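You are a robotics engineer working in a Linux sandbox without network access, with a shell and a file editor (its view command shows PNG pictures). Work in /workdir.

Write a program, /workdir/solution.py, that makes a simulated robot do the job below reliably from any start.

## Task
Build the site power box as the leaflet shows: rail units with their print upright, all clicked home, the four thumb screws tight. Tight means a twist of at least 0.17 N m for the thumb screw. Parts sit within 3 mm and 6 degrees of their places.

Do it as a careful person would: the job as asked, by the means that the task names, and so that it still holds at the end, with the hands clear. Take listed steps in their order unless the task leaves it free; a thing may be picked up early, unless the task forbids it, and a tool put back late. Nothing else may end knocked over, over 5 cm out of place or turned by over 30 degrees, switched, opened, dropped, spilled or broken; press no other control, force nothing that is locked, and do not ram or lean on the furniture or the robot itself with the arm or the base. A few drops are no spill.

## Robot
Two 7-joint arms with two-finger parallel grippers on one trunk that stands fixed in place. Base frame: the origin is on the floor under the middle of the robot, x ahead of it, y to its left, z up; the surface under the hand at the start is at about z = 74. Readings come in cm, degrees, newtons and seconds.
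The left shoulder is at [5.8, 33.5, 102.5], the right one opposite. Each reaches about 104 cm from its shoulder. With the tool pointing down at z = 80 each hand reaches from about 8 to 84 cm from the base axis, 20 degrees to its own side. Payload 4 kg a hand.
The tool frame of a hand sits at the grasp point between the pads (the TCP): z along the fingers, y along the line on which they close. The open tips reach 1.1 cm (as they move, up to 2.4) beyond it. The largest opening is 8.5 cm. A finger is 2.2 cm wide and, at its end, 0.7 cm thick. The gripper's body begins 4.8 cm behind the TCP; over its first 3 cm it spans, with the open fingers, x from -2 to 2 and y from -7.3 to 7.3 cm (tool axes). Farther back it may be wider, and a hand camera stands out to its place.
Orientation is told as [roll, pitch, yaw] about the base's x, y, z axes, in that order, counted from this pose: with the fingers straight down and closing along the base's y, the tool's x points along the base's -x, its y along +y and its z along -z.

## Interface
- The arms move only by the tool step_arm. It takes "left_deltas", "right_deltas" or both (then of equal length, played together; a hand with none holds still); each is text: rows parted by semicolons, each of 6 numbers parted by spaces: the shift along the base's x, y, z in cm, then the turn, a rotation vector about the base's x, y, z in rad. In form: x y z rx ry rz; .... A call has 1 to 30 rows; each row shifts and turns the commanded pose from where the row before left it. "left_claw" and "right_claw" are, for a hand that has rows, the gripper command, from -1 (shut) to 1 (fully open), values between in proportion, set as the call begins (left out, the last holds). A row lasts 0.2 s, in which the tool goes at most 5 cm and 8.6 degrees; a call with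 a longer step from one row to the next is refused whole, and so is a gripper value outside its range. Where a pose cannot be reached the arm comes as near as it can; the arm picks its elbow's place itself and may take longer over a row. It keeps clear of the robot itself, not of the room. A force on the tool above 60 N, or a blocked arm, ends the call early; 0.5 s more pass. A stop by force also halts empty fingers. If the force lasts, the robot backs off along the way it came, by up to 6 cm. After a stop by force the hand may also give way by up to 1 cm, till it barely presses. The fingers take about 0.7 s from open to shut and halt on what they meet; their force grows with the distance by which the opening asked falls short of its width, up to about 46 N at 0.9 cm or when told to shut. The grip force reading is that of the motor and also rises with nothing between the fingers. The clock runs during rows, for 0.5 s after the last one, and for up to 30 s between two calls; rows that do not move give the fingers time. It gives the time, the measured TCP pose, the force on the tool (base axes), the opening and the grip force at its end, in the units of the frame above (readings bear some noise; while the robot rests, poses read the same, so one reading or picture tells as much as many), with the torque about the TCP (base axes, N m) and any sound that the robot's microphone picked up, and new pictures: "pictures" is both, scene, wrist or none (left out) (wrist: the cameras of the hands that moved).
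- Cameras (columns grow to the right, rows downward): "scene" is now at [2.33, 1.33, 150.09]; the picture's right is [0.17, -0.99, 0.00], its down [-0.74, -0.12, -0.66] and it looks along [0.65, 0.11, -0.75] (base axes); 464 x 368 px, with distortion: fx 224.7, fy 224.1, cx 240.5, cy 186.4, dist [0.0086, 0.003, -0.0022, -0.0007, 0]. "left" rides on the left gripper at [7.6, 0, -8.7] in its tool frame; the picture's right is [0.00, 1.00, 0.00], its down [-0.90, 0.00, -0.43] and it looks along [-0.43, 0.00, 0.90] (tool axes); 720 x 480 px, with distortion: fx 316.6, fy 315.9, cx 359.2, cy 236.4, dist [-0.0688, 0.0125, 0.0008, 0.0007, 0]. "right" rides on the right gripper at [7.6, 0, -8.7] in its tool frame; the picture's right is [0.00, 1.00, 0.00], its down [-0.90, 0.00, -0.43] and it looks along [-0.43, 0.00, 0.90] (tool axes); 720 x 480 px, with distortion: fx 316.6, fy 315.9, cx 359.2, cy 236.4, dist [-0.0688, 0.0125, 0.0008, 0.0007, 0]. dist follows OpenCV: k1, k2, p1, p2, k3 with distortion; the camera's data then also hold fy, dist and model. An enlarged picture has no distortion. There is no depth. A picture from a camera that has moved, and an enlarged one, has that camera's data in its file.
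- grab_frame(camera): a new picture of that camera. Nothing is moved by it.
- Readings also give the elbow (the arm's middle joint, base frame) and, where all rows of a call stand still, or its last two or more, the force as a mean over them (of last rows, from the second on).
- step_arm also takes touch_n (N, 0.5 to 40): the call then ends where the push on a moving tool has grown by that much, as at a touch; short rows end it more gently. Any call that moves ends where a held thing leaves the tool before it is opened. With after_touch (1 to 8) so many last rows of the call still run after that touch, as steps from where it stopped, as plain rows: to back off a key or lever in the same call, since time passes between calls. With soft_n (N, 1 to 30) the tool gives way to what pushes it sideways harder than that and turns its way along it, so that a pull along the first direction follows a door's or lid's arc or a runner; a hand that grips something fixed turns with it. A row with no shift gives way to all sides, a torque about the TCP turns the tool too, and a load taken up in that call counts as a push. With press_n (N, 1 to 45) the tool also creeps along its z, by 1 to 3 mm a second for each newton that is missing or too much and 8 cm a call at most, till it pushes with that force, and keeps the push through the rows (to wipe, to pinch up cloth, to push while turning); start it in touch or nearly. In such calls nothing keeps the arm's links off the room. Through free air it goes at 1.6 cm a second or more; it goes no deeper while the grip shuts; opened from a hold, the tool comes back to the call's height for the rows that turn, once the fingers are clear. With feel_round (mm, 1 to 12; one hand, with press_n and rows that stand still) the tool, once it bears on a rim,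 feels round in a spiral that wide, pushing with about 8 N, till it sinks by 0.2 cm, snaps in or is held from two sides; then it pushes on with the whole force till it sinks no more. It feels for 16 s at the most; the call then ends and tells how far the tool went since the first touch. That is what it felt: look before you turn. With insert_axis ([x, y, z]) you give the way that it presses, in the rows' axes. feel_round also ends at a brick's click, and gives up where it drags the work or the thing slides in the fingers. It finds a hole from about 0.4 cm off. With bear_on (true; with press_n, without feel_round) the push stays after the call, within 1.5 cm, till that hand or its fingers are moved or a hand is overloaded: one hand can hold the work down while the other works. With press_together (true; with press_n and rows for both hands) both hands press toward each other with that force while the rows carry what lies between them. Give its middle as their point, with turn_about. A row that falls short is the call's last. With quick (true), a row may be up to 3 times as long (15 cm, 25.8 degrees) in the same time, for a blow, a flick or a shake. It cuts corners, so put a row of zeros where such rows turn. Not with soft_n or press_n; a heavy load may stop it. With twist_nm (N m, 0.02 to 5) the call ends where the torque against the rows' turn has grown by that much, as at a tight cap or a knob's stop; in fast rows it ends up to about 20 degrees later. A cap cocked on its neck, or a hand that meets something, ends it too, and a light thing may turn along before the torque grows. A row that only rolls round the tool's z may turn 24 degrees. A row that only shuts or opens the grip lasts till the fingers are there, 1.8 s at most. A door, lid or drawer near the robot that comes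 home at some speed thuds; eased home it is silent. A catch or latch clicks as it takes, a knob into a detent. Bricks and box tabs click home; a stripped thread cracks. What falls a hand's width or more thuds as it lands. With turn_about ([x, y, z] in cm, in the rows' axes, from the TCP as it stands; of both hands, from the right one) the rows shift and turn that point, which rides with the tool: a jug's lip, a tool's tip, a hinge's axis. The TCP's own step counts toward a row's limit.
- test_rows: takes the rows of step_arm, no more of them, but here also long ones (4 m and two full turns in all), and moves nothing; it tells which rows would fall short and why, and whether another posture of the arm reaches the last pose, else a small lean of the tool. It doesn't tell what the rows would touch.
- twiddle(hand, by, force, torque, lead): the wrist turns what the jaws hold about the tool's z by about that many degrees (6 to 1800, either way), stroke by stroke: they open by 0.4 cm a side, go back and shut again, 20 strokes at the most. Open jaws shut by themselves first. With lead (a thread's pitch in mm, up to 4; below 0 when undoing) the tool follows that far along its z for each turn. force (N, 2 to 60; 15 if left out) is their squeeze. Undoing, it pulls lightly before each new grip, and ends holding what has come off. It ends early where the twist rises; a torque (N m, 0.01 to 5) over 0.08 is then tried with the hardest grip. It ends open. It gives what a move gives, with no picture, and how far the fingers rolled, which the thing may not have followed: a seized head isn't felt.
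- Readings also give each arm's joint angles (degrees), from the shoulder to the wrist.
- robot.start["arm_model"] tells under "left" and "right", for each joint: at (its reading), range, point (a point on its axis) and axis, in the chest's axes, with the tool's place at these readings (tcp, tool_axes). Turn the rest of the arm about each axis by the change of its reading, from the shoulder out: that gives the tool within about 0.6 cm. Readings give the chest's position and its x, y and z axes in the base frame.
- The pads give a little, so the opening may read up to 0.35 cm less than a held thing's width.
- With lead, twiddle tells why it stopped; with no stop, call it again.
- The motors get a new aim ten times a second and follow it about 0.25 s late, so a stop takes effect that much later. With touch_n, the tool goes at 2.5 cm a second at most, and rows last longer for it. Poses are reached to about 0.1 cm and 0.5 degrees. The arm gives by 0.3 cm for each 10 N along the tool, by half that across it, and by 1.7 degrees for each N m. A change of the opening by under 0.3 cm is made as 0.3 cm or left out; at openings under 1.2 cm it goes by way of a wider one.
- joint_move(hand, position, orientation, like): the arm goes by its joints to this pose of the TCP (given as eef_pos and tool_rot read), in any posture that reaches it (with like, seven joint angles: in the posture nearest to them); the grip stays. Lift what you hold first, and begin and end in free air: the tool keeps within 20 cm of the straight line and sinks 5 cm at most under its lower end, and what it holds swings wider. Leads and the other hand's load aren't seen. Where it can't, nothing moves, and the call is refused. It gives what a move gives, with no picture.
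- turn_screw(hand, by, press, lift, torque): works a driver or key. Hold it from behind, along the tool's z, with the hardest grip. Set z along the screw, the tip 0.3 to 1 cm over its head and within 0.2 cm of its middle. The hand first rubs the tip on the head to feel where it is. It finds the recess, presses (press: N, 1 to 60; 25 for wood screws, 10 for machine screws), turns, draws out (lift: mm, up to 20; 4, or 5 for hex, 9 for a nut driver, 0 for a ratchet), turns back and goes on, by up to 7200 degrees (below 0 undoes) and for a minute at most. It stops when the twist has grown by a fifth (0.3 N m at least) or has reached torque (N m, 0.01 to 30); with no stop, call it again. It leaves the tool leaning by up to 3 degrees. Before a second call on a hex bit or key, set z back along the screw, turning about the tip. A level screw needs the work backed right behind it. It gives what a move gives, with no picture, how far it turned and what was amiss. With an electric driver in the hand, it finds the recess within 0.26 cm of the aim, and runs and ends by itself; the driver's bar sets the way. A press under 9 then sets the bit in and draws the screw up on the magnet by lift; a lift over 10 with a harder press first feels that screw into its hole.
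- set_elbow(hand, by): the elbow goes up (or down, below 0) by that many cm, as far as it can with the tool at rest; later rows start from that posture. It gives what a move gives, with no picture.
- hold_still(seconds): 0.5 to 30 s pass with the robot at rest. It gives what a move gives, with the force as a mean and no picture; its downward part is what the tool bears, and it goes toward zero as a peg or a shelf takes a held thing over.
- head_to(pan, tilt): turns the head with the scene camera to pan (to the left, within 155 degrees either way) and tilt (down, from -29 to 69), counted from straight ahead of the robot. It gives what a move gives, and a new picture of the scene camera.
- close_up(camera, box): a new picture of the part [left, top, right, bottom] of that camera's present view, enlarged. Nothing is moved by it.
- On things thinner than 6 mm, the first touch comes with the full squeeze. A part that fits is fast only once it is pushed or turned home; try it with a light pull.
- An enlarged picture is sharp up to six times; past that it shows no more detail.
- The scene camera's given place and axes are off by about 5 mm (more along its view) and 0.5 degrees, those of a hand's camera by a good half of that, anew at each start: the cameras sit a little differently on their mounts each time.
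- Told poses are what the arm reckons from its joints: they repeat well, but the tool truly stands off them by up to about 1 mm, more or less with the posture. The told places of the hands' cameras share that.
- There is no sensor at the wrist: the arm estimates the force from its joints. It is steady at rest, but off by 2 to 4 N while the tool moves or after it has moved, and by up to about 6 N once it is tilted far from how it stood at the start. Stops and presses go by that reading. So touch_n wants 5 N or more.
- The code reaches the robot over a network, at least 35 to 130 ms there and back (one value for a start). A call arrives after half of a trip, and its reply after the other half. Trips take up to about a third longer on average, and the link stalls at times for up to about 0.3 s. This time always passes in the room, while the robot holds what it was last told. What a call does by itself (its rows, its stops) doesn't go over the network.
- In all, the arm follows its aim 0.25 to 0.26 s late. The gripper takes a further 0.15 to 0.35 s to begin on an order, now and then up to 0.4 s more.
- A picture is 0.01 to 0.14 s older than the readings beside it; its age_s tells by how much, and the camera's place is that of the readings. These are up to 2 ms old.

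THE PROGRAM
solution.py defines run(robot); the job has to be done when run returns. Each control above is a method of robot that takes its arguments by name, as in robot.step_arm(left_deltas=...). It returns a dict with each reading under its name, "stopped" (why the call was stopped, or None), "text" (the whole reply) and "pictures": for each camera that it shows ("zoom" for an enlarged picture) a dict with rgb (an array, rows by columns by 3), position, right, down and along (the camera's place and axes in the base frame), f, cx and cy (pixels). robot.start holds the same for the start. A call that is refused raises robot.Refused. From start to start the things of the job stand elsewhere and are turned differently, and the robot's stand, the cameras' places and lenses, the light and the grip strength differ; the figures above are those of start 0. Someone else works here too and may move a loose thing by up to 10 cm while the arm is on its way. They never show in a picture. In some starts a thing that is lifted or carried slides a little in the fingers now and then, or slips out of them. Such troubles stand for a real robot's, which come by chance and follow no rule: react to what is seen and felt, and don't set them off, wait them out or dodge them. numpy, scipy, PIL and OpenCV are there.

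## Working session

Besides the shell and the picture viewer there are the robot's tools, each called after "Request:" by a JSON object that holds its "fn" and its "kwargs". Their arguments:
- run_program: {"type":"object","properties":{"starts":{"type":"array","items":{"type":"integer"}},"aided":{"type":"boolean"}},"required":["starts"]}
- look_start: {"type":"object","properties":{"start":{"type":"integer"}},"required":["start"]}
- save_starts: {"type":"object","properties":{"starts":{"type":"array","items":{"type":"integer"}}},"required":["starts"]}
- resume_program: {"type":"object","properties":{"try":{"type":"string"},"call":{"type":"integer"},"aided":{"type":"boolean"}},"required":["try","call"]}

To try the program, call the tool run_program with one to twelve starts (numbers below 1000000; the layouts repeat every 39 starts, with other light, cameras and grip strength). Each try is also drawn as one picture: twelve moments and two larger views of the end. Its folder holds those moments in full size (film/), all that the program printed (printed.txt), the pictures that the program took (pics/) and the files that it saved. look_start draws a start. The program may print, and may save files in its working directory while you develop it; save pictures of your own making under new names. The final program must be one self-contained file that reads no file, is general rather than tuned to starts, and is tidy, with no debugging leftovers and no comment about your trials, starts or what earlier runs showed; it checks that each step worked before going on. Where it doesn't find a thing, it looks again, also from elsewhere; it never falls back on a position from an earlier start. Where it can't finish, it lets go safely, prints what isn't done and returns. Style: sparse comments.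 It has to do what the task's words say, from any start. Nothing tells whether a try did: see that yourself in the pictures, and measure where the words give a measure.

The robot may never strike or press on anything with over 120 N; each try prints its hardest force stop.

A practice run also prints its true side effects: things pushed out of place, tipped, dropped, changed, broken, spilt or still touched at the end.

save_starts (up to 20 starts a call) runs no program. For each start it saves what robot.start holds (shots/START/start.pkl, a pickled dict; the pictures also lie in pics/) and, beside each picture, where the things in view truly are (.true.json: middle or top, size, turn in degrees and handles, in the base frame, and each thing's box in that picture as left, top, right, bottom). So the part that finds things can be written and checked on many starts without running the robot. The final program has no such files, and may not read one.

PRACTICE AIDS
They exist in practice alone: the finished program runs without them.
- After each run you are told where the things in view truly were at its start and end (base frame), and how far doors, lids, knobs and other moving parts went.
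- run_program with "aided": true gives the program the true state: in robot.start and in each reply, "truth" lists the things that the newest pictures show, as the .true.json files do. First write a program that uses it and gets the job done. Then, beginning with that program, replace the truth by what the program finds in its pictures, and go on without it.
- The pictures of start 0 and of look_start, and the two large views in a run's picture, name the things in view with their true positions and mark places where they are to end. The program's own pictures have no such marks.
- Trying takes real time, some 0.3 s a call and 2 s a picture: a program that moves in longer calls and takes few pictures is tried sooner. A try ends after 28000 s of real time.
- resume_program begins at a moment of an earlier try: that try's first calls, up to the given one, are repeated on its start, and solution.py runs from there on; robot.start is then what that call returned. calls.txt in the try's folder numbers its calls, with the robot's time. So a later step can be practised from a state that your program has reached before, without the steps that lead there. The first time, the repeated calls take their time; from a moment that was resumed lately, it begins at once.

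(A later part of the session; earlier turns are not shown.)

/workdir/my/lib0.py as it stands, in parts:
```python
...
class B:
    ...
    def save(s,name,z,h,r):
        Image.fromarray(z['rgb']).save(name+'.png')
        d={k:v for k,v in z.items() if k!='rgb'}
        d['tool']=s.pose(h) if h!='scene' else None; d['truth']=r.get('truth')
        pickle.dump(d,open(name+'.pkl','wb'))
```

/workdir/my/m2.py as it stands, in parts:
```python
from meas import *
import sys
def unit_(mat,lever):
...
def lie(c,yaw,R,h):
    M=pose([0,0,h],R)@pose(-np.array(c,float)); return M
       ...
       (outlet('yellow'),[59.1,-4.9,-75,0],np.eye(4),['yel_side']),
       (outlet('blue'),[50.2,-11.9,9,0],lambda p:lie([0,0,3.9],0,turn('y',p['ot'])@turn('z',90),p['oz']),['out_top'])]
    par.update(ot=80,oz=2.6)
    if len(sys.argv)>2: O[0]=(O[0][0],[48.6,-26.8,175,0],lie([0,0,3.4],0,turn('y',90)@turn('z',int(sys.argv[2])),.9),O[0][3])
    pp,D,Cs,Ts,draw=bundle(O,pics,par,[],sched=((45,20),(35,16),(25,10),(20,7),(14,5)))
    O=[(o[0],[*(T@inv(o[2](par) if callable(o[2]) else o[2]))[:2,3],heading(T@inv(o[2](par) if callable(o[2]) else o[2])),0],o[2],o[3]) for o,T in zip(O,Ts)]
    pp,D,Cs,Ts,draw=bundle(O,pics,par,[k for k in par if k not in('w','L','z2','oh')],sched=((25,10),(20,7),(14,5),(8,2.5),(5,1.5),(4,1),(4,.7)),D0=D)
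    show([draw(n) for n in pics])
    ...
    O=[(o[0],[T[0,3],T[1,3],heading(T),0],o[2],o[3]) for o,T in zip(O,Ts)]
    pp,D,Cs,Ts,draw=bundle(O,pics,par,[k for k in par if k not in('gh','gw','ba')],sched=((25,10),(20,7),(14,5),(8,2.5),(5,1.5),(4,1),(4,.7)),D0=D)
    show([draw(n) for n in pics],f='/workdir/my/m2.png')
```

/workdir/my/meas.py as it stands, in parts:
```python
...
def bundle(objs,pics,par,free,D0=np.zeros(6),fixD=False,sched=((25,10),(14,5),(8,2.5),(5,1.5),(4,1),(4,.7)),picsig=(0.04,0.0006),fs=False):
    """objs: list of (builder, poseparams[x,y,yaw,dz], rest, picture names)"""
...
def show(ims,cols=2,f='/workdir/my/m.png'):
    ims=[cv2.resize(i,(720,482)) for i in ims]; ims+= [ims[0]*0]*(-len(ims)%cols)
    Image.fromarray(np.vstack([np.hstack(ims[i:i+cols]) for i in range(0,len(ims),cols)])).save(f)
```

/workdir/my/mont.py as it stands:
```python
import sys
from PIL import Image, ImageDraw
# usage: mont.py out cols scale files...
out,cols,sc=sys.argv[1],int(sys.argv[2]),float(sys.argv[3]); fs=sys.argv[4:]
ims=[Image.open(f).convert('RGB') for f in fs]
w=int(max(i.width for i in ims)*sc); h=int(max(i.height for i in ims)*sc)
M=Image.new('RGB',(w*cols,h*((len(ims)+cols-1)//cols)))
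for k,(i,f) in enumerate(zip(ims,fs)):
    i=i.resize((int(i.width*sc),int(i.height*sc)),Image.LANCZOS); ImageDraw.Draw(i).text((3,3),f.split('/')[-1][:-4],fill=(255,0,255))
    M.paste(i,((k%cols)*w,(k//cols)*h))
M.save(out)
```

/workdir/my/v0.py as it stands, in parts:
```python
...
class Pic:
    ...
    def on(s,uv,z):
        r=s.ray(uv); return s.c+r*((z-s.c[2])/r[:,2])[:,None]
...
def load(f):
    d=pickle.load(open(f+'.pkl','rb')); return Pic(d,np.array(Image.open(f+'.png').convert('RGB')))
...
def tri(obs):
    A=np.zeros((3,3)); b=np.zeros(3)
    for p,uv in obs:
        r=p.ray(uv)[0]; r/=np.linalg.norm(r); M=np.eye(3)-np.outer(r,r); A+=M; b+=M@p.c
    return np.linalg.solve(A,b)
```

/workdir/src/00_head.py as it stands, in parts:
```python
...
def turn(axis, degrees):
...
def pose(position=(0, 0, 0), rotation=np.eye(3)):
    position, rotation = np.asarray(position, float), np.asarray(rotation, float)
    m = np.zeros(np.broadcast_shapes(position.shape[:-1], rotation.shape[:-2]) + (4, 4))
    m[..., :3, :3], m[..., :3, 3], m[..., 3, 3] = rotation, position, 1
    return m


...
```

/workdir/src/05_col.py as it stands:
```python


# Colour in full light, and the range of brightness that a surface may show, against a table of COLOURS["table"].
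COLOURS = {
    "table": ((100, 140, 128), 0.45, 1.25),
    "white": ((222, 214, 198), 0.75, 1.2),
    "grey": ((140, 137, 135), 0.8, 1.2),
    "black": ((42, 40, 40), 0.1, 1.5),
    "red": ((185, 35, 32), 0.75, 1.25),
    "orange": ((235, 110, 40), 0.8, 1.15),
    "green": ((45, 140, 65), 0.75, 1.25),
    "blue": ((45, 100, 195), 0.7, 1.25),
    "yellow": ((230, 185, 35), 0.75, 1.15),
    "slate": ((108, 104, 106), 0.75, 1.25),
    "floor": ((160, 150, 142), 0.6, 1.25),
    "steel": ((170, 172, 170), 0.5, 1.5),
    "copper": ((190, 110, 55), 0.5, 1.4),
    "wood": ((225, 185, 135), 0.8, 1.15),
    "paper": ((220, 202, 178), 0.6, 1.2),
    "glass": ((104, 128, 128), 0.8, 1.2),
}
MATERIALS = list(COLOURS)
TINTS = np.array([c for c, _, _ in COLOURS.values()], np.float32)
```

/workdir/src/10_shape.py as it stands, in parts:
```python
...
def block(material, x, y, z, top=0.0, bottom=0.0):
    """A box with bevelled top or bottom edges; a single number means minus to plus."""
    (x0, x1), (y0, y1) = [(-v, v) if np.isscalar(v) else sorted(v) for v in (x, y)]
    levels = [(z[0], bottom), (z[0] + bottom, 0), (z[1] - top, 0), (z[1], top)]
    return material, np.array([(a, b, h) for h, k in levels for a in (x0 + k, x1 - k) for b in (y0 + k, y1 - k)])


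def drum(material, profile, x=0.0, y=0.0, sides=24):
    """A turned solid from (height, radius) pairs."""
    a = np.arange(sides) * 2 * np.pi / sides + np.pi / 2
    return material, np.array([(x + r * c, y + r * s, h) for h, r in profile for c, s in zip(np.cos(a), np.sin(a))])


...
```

View /workdir/my/m.png

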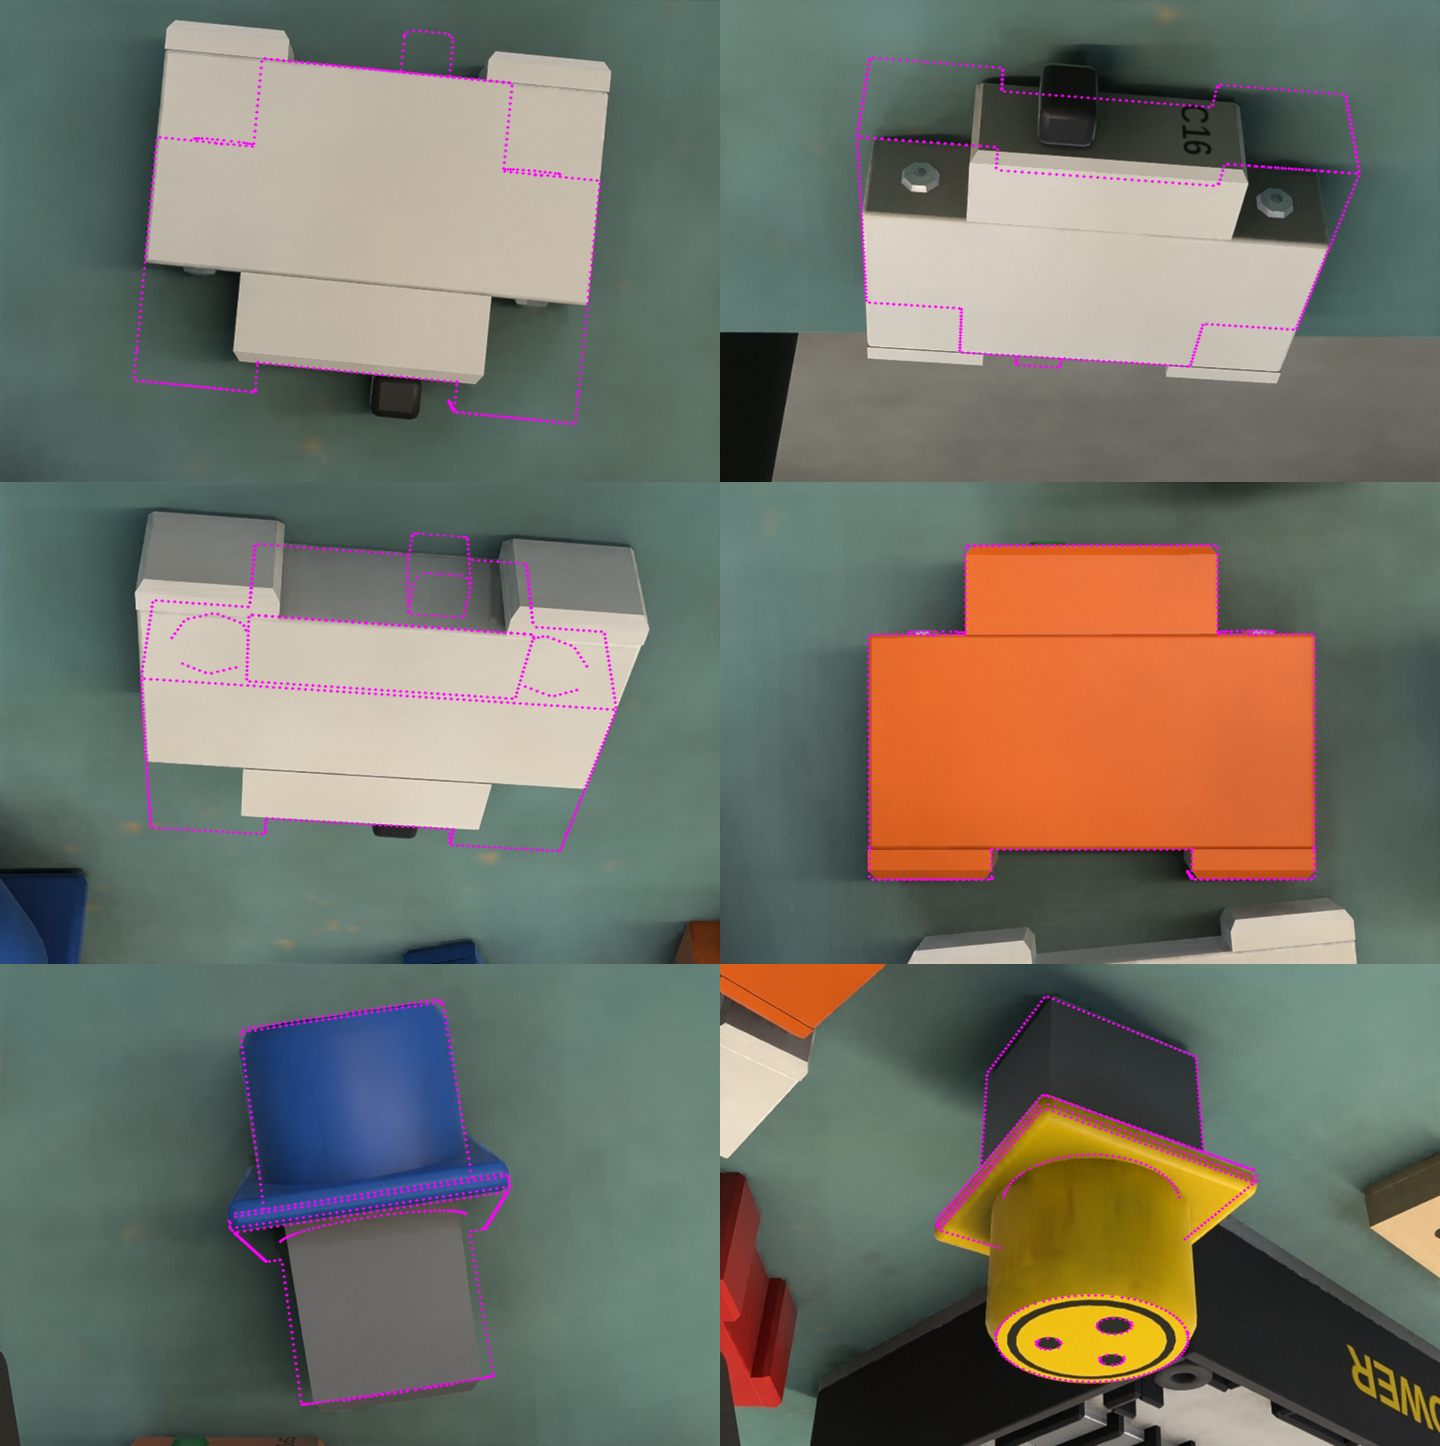

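View /workdir/my/m2.png

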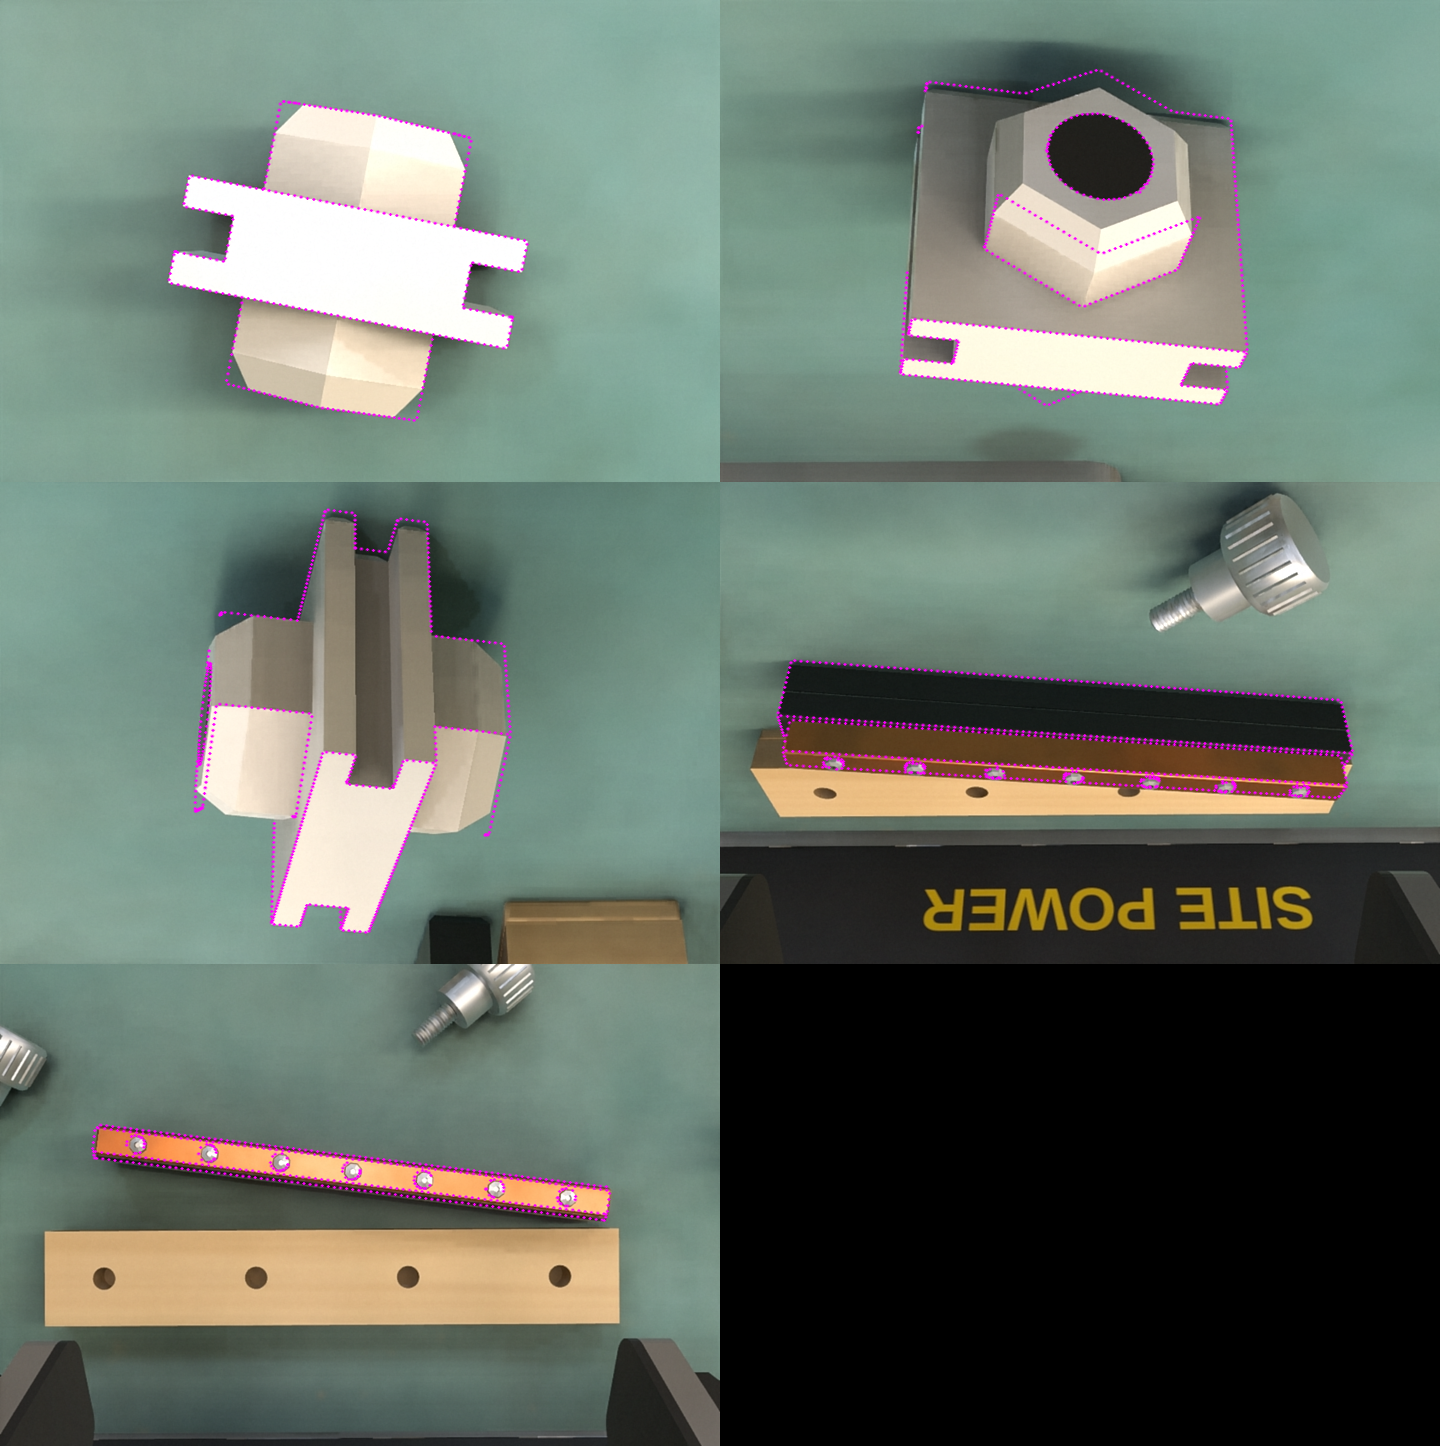

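```bash
cd /workdir/my && python - <<'EOF'
s=open('m2.py').read()
s=s.replace("par.update(ot=80,oz=2.6)","par.update(ot=100,oz=2.6,of0=4.1,of1=4.7)")
s=s.replace("[48.6,-26.8,175,0],lie([0,0,3.4],0,turn('y',90)@turn('z',int(sys.argv[2])),.9)","[48.6,-26.8,-5,0],lie([0,0,3.4],0,turn('y',90)@turn('z',int(sys.argv[2])),.9)")
s=s.replace("not in('w','L','z2','oh')","not in('w','L','z2','oh','nc','fc','ok','ok2','oc','ofr','tr','th')").replace("not in('gh','gw','ba')","not in('gh','gw','ba','nk','gz')")
s=s.replace("sched=((45,20),(35,16),(25,10),(20,7),(14,5)))\n    O=[(o[0],[*","sched=((45,20),(35,16),(25,10),(20,7),(14,5)),picsig=(.02,.0003))\n    O=[(o[0],[*")
open('m2.py','w').write(s)
EOF
python m2.py r 0; python m2.py l;  python mont.py m2.png 3 0.8 ../runs/007_start29/{win_all,win_side,win_side2,strip,c_all2,c_all3}.png
```

```text
inl 0.74 rms 3.42
D [-0.146  0.286 -0.473] [ 0.04  -0.022  0.059] f -0.0 picrms [0.002  0.011  0.0012 0.0001 0.     0.    ]
poses [[48.49, -26.71, -5.79, -0.08], [58.84, -15.12, 179.85, -0.01], [58.92, -4.97, -75.02, -0.01], [50.04, -11.29, 10.64, 0.0]]

inl 0.56 rms 0.55
D [-0.237  0.394 -0.564] [ 0.25   0.212 -0.2  ] f -0.0 picrms [0.0039 0.0307 0.0128 0.0002 0.0001 0.0001]
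poses [[48.51, -26.71, -5.42, -0.04], [58.86, -15.11, 180.16, -0.03], [58.91, -4.95, -75.12, 0.01], [49.8, -11.28, 10.45, -0.02]]
z0=0.547 z1=4.409 nw=0.944 nl=2.259 f0=1.803 ty=3.105 lw=0.235 l0=-1.239 l1=-0.286? lz=6.844 oa=2.063 ob=1.593 of0=4.119 of1=4.678 ofa=2.667 orr=2.154 bigr=0.353 bigy=-0.838 smr=0.258 smx=0.761 smy=0.474 ot=100.076? oz=1.879?
inl 0.78 rms 4.08
D [ 0.207 -0.134  0.012] [-0.028  0.01  -0.092] f -0.0 picrms [0.0107 0.0258 0.0105 0.0001 0.     0.    ]
poses [[51.99, 28.81, 169.07, 0.02], [52.78, 13.76, 83.02, -0.06]]

inl 0.64 rms 0.52
D [ 0.201 -0.093 -0.014] [0.173 0.015 0.174] f -0.0 picrms [0.0155 0.0243 0.0122 0.0001 0.0001 0.    ]
poses [[51.99, 28.8, 168.87, -0.01], [52.75, 13.73, 82.75, 0.0]]
gi=0.254 go=0.605 gc=1.338 nr=1.306 nl_=1.706 nk2=0.309 nz=1.712 dr=0.612 bb=0.508 bz=1.776 ca=7.220 cb=0.334 cz=2.700 bp=2.021
```

View /workdir/my/m.png

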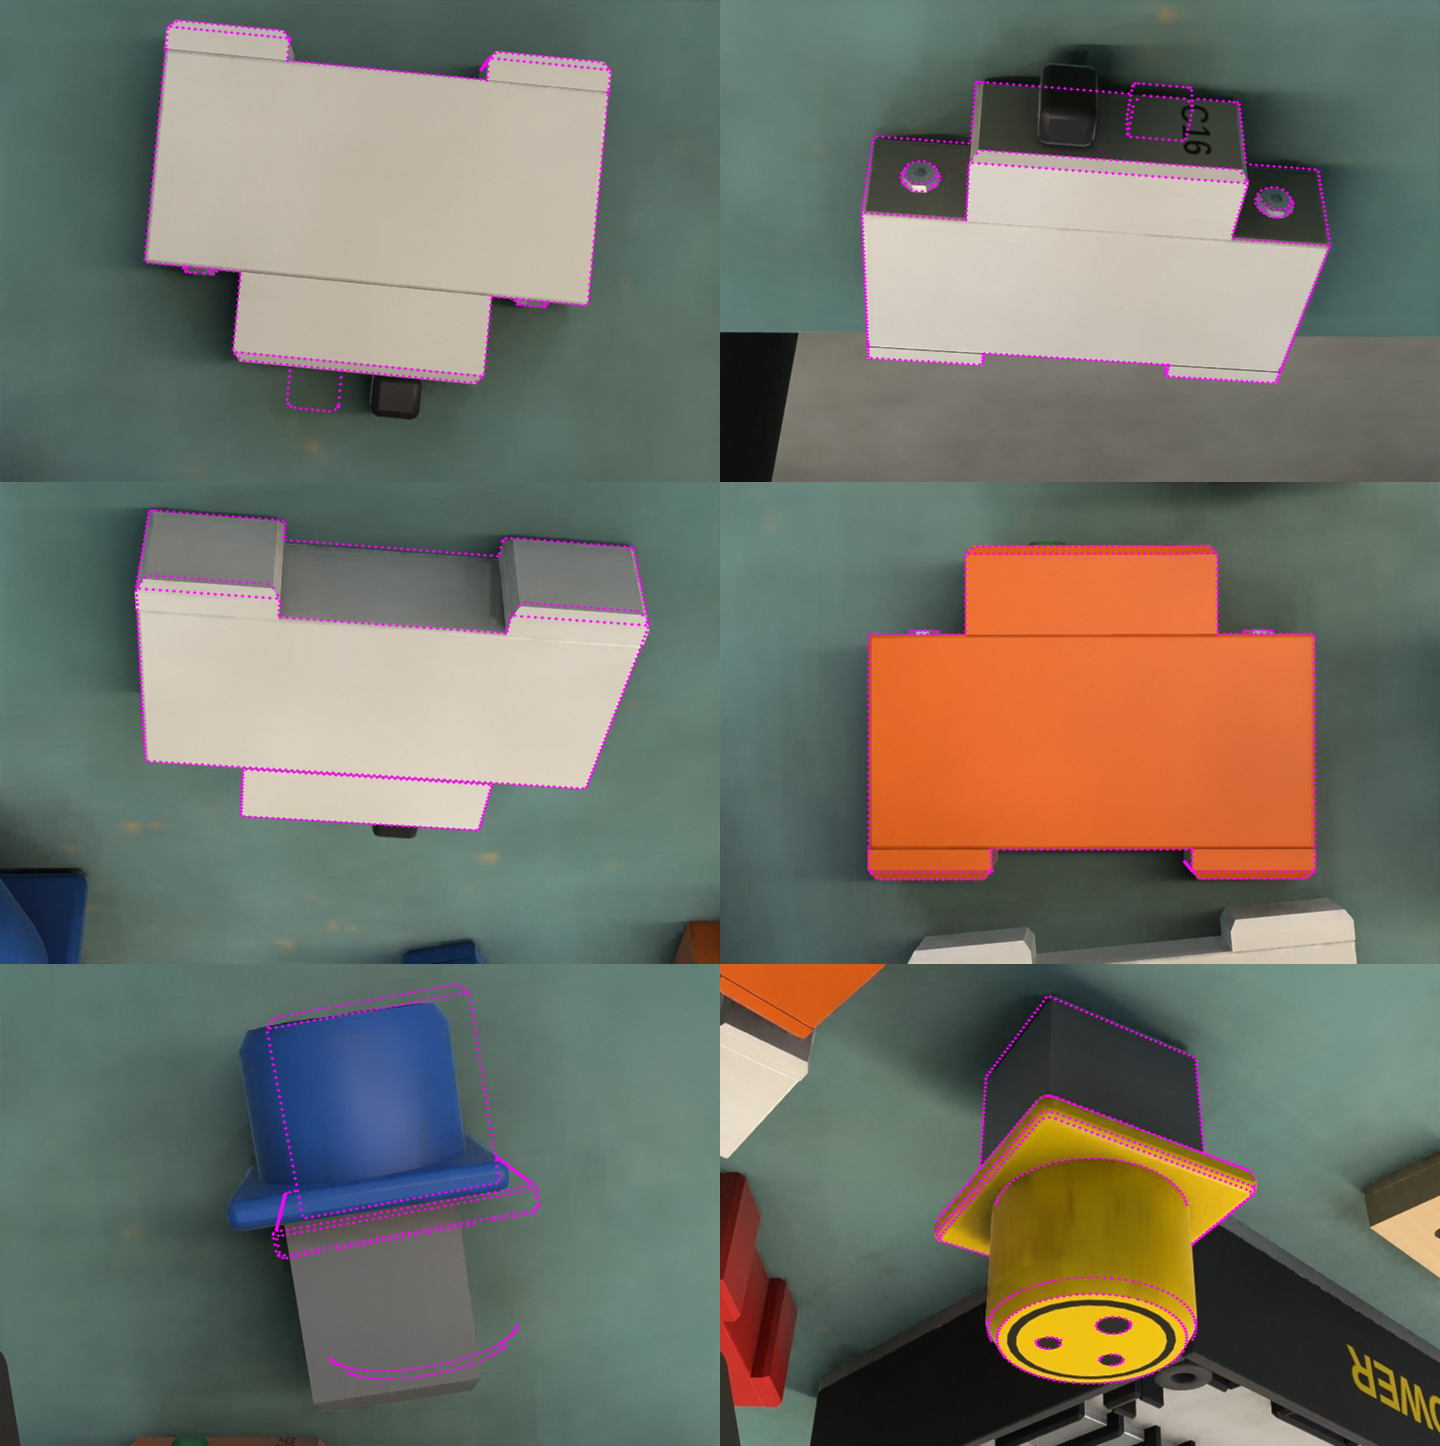

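View /workdir/my/m2.png

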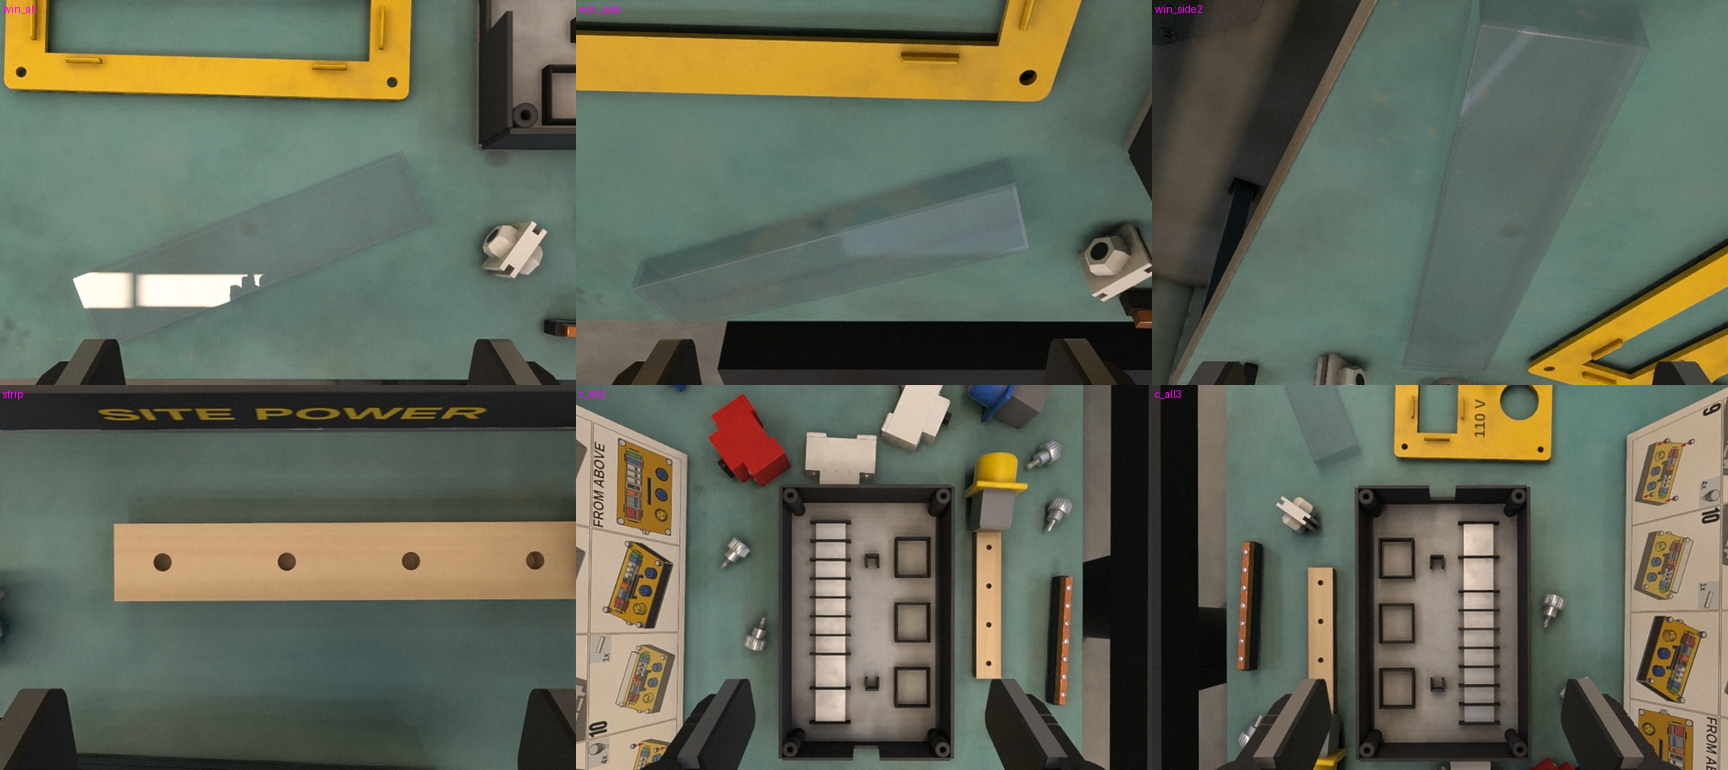

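```bash
cd /workdir/my && python - <<'EOF'
s=open('m2.py').read()
s=s.replace("par.update(ot=100,","par.update(ot=80,").replace("[50.2,-11.9,9,0]","[50.2,-11.9,189,0]").replace("import sys","import sys,meas; meas.MINC=5")
open('m2.py','w').write(s)
EOF
python m2.py r 180
cat > m3.py <<'EOF'
from meas import *
import pickle,meas
meas.MINC=3
pp,D,Cs,Ts=pickle.load(open('m1.pkl','rb'))
d='/workdir/runs/007_start29/'
def win(p):
    g=type('P',(),p); return [block('glass',g.wa,g.wb,(0,g.wh))]
def screw(p):
    g=type('P',(),p); return [drum('steel',[(0,g.tr),(g.z1,g.tr)]),drum('steel',[(g.z1,g.cr),(g.z2,g.cr)]),drum('steel',[(g.z2,g.hr-.12),(g.z2+.12,g.hr),(g.z3-.12,g.hr),(g.z3,g.hr-.12)])]
pics={n:load(d+n) for n in 'win_all win_side win_side2 c_all c_all2 c_all3'.split()}
from v0 import tri
p=pics['win_all']
for n,uv in (('win_all',[(502,190),(537,275),(92,348)]),): print(pics[n].on(uv,76))
print(pics['c_all'].on([(310,88),(374,110),(525,62),(474,20)],74.6))
c=pics['win_all'].on([(537,275),(92,348)],76).mean(0); e=np.diff(pics['win_all'].on([(502,190),(92,348)],76),axis=0)[0]
par=dict(wa=12.2,wb=2.72,wh=2.2)
O=[(win,[c[0],c[1],np.degrees(np.arctan2(e[1],e[0])),0],np.eye(4),['win_all','win_side','win_side2'])]
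pp,_,Cs,Ts,draw=bundle(O,pics,par,list(par),sched=((35,16),(25,10),(20,7),(14,5),(8,2.5),(5,1.5),(4,1)),D0=D,fixD=True)
ims=[draw(n) for n in ['win_all','win_side','win_side2']]
d='/workdir/runs/005_start0/'
pics={n:load(d+n) for n in 'bus_side bus_top'.split()}
tip=tri([(pics['bus_side'],(438,140)),(pics['bus_top'],(421,73))]); hd=pics['bus_side'].on([(585,57)],75)[0]; print(tip,hd)
par=dict(tr=.3,z1=1.2,cr=.6,z2=2.2,hr=1.05,z3=3.6,st=72,sz=.3)
e=hd-tip
O=[(screw,[tip[0],tip[1],np.degrees(np.arctan2(e[1],e[0])),0],lambda p:pose([0,0,p['sz']],turn('y',p['st'])),list(pics))]
pp,_,Cs,Ts,draw=bundle(O,pics,par,list(par),sched=((25,10),(20,7),(14,5),(8,2.5),(5,1.5),(4,1)),D0=np.array([.2,-.09,-.014,*np.radians([.173,.015,.174])]),fixD=True)
show(ims+[draw(n) for n in pics],f='m2.png')
EOF
python m3.py
```

```text
inl 0.83 rms 3.35
D [-0.119  0.317 -0.482] [ 0.105 -0.083  0.012] f -0.0 picrms [0.0019 0.0108 0.001  0.0001 0.     0.    ]
poses [[48.5, -26.71, -5.57, -0.08], [58.84, -15.12, 179.89, -0.01], [58.93, -4.97, -75.0, -0.01], [50.26, -11.9, 188.14, -0.0]]

inl 0.62 rms 0.56
D [-0.226  0.458 -0.603] [ 0.325  0.18  -0.2  ] f -0.0 picrms [0.0039 0.0408 0.0177 0.0002 0.0001 0.0001]
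poses [[48.52, -26.71, -5.42, -0.0], [58.9, -15.12, 180.15, -0.01], [59.17, -4.69, -75.28, -0.07], [50.25, -11.89, -171.24, -0.01]]
z0=0.548 z1=4.409 nw=0.942 nl=2.260 f0=1.803 ty=3.108 lw=0.595 l0=-1.170 l1=-0.321 lz=6.796 oa=1.728 ob=2.076 of0=4.045 of1=4.606 ofa=2.714 orr=2.190 bigr=0.359 bigy=-0.858 smr=0.262 smx=0.775 smy=0.474 ot=80.155? oz=2.335?
[[40.17387475 25.31232814 76.        ]
 [35.5099732  23.37845333 76.        ]
 [31.43522575 47.80336813 76.        ]]
[[63.19514133  7.88717745 74.6       ]
 [61.92991901  4.24316647 74.6       ]
 [64.63752971 -4.37728983 74.6       ]
 [67.03946751 -1.47638953 74.6       ]]
inl 0.52 rms 0.62
D [-0.168 -0.073 -0.467] [0.051 0.024 0.009] f 0.0 picrms [0.0194 0.036  0.0084 0.0003 0.0001 0.    ]
poses [[33.48, 35.84, 111.32, -0.04]]
wa=12.212 wb=2.565 wh=2.383?
[48.82751903 15.55342411 75.19192318] [46.50092987 18.40882553 75.        ]
inl 0.34 rms 1.07
D [ 0.2   -0.09  -0.014] [0.173 0.015 0.174] f -0.0 picrms [0.0051 0.0023 0.0013 0.     0.     0.    ]
poses [[48.84, 15.13, 126.35, -0.0]]
tr=0.307 z1=1.157? cr=0.480? z2=2.151? hr=0.947 z3=3.641? st=72.042? sz=0.161?
```

View /workdir/my/m2.png

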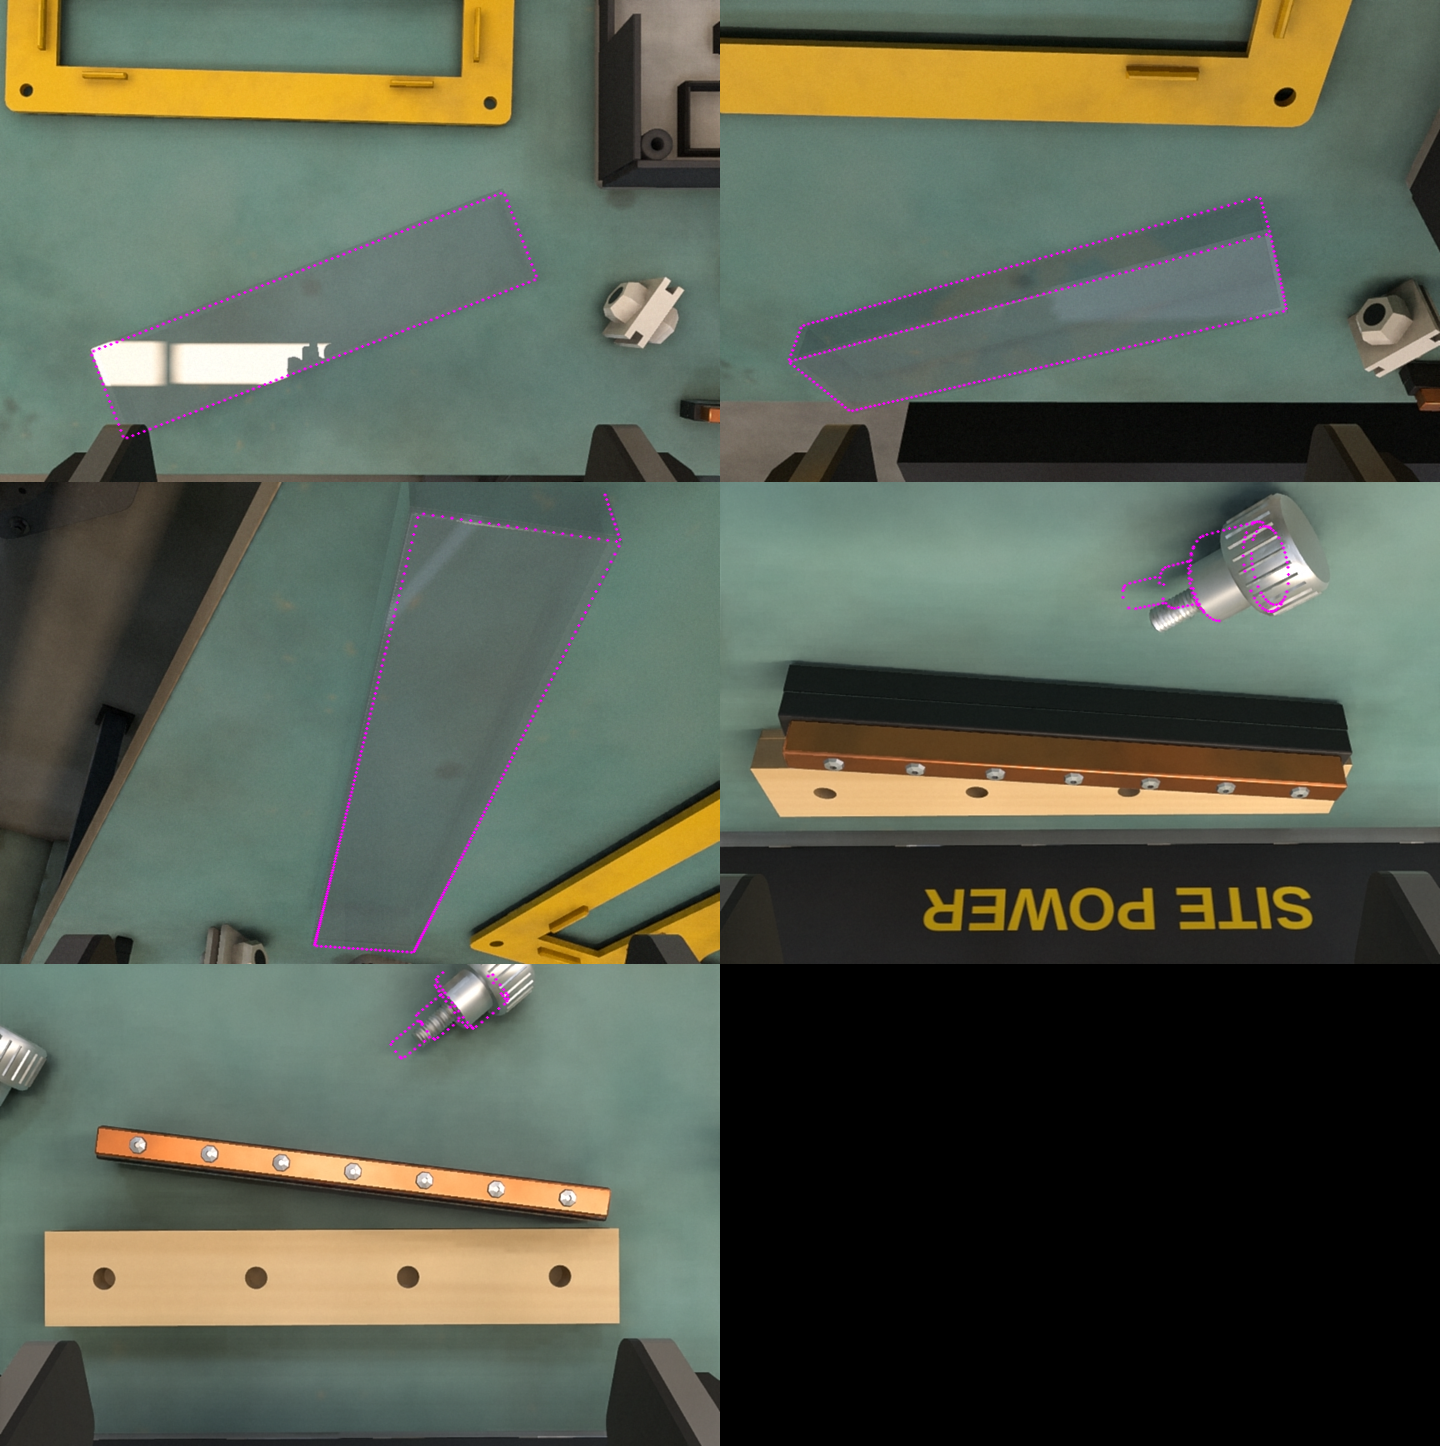

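```bash
cd /workdir/my && sed -i "s/turn('y',p\['ot'\])@turn('z',90)/turn('y',p['ot'])@turn('z',0)/" m2.py && python m2.py r 180 | tail -2; sed -i "s/st=72,sz=.3/st=90,sz=1.1/; s/hr=1.05/hr=1.1/" m3.py && python m3.py | tail -4; python - <<'EOF'
from PIL import Image
a=Image.open('/workdir/my/m.png').crop((0,964,1440,1446)); b=Image.open('/workdir/my/m2.png'); 
M=Image.new('RGB',(1440,964)); M.paste(a,(0,0)); M.paste(b.crop((1080,482,1440,723)).resize((720,482)),(0,482)); M.paste(b.crop((300,964,660,1205)).resize((720,482)),(720,482)); M.save('/workdir/my/m.png')
EOF
```

```text
poses [[48.51, -26.71, -5.47, -0.01], [58.89, -15.12, 180.11, -0.02], [59.12, -4.74, -75.3, -0.06], [50.25, -11.89, -171.28, -0.01]]
z0=0.549 z1=4.409 nw=0.942 nl=2.260 f0=1.804 ty=3.107 lw=0.595 l0=-1.172 l1=-0.323 lz=6.797 oa=2.019 ob=1.727 of0=4.057 of1=4.618 ofa=2.705 orr=2.183 bigr=0.358 bigy=-0.856 smr=0.260 smx=0.774 smy=0.470 ot=80.124? oz=2.381?
inl 0.56 rms 0.97
D [ 0.2   -0.09  -0.014] [0.173 0.015 0.174] f -0.0 picrms [0.0002 0.0017 0.0034 0.     0.     0.    ]
poses [[48.59, 15.82, 131.56, -0.0]]
tr=0.262 z1=1.194? cr=0.702 z2=2.226? hr=1.188 z3=3.624? st=89.978? sz=1.018?
```

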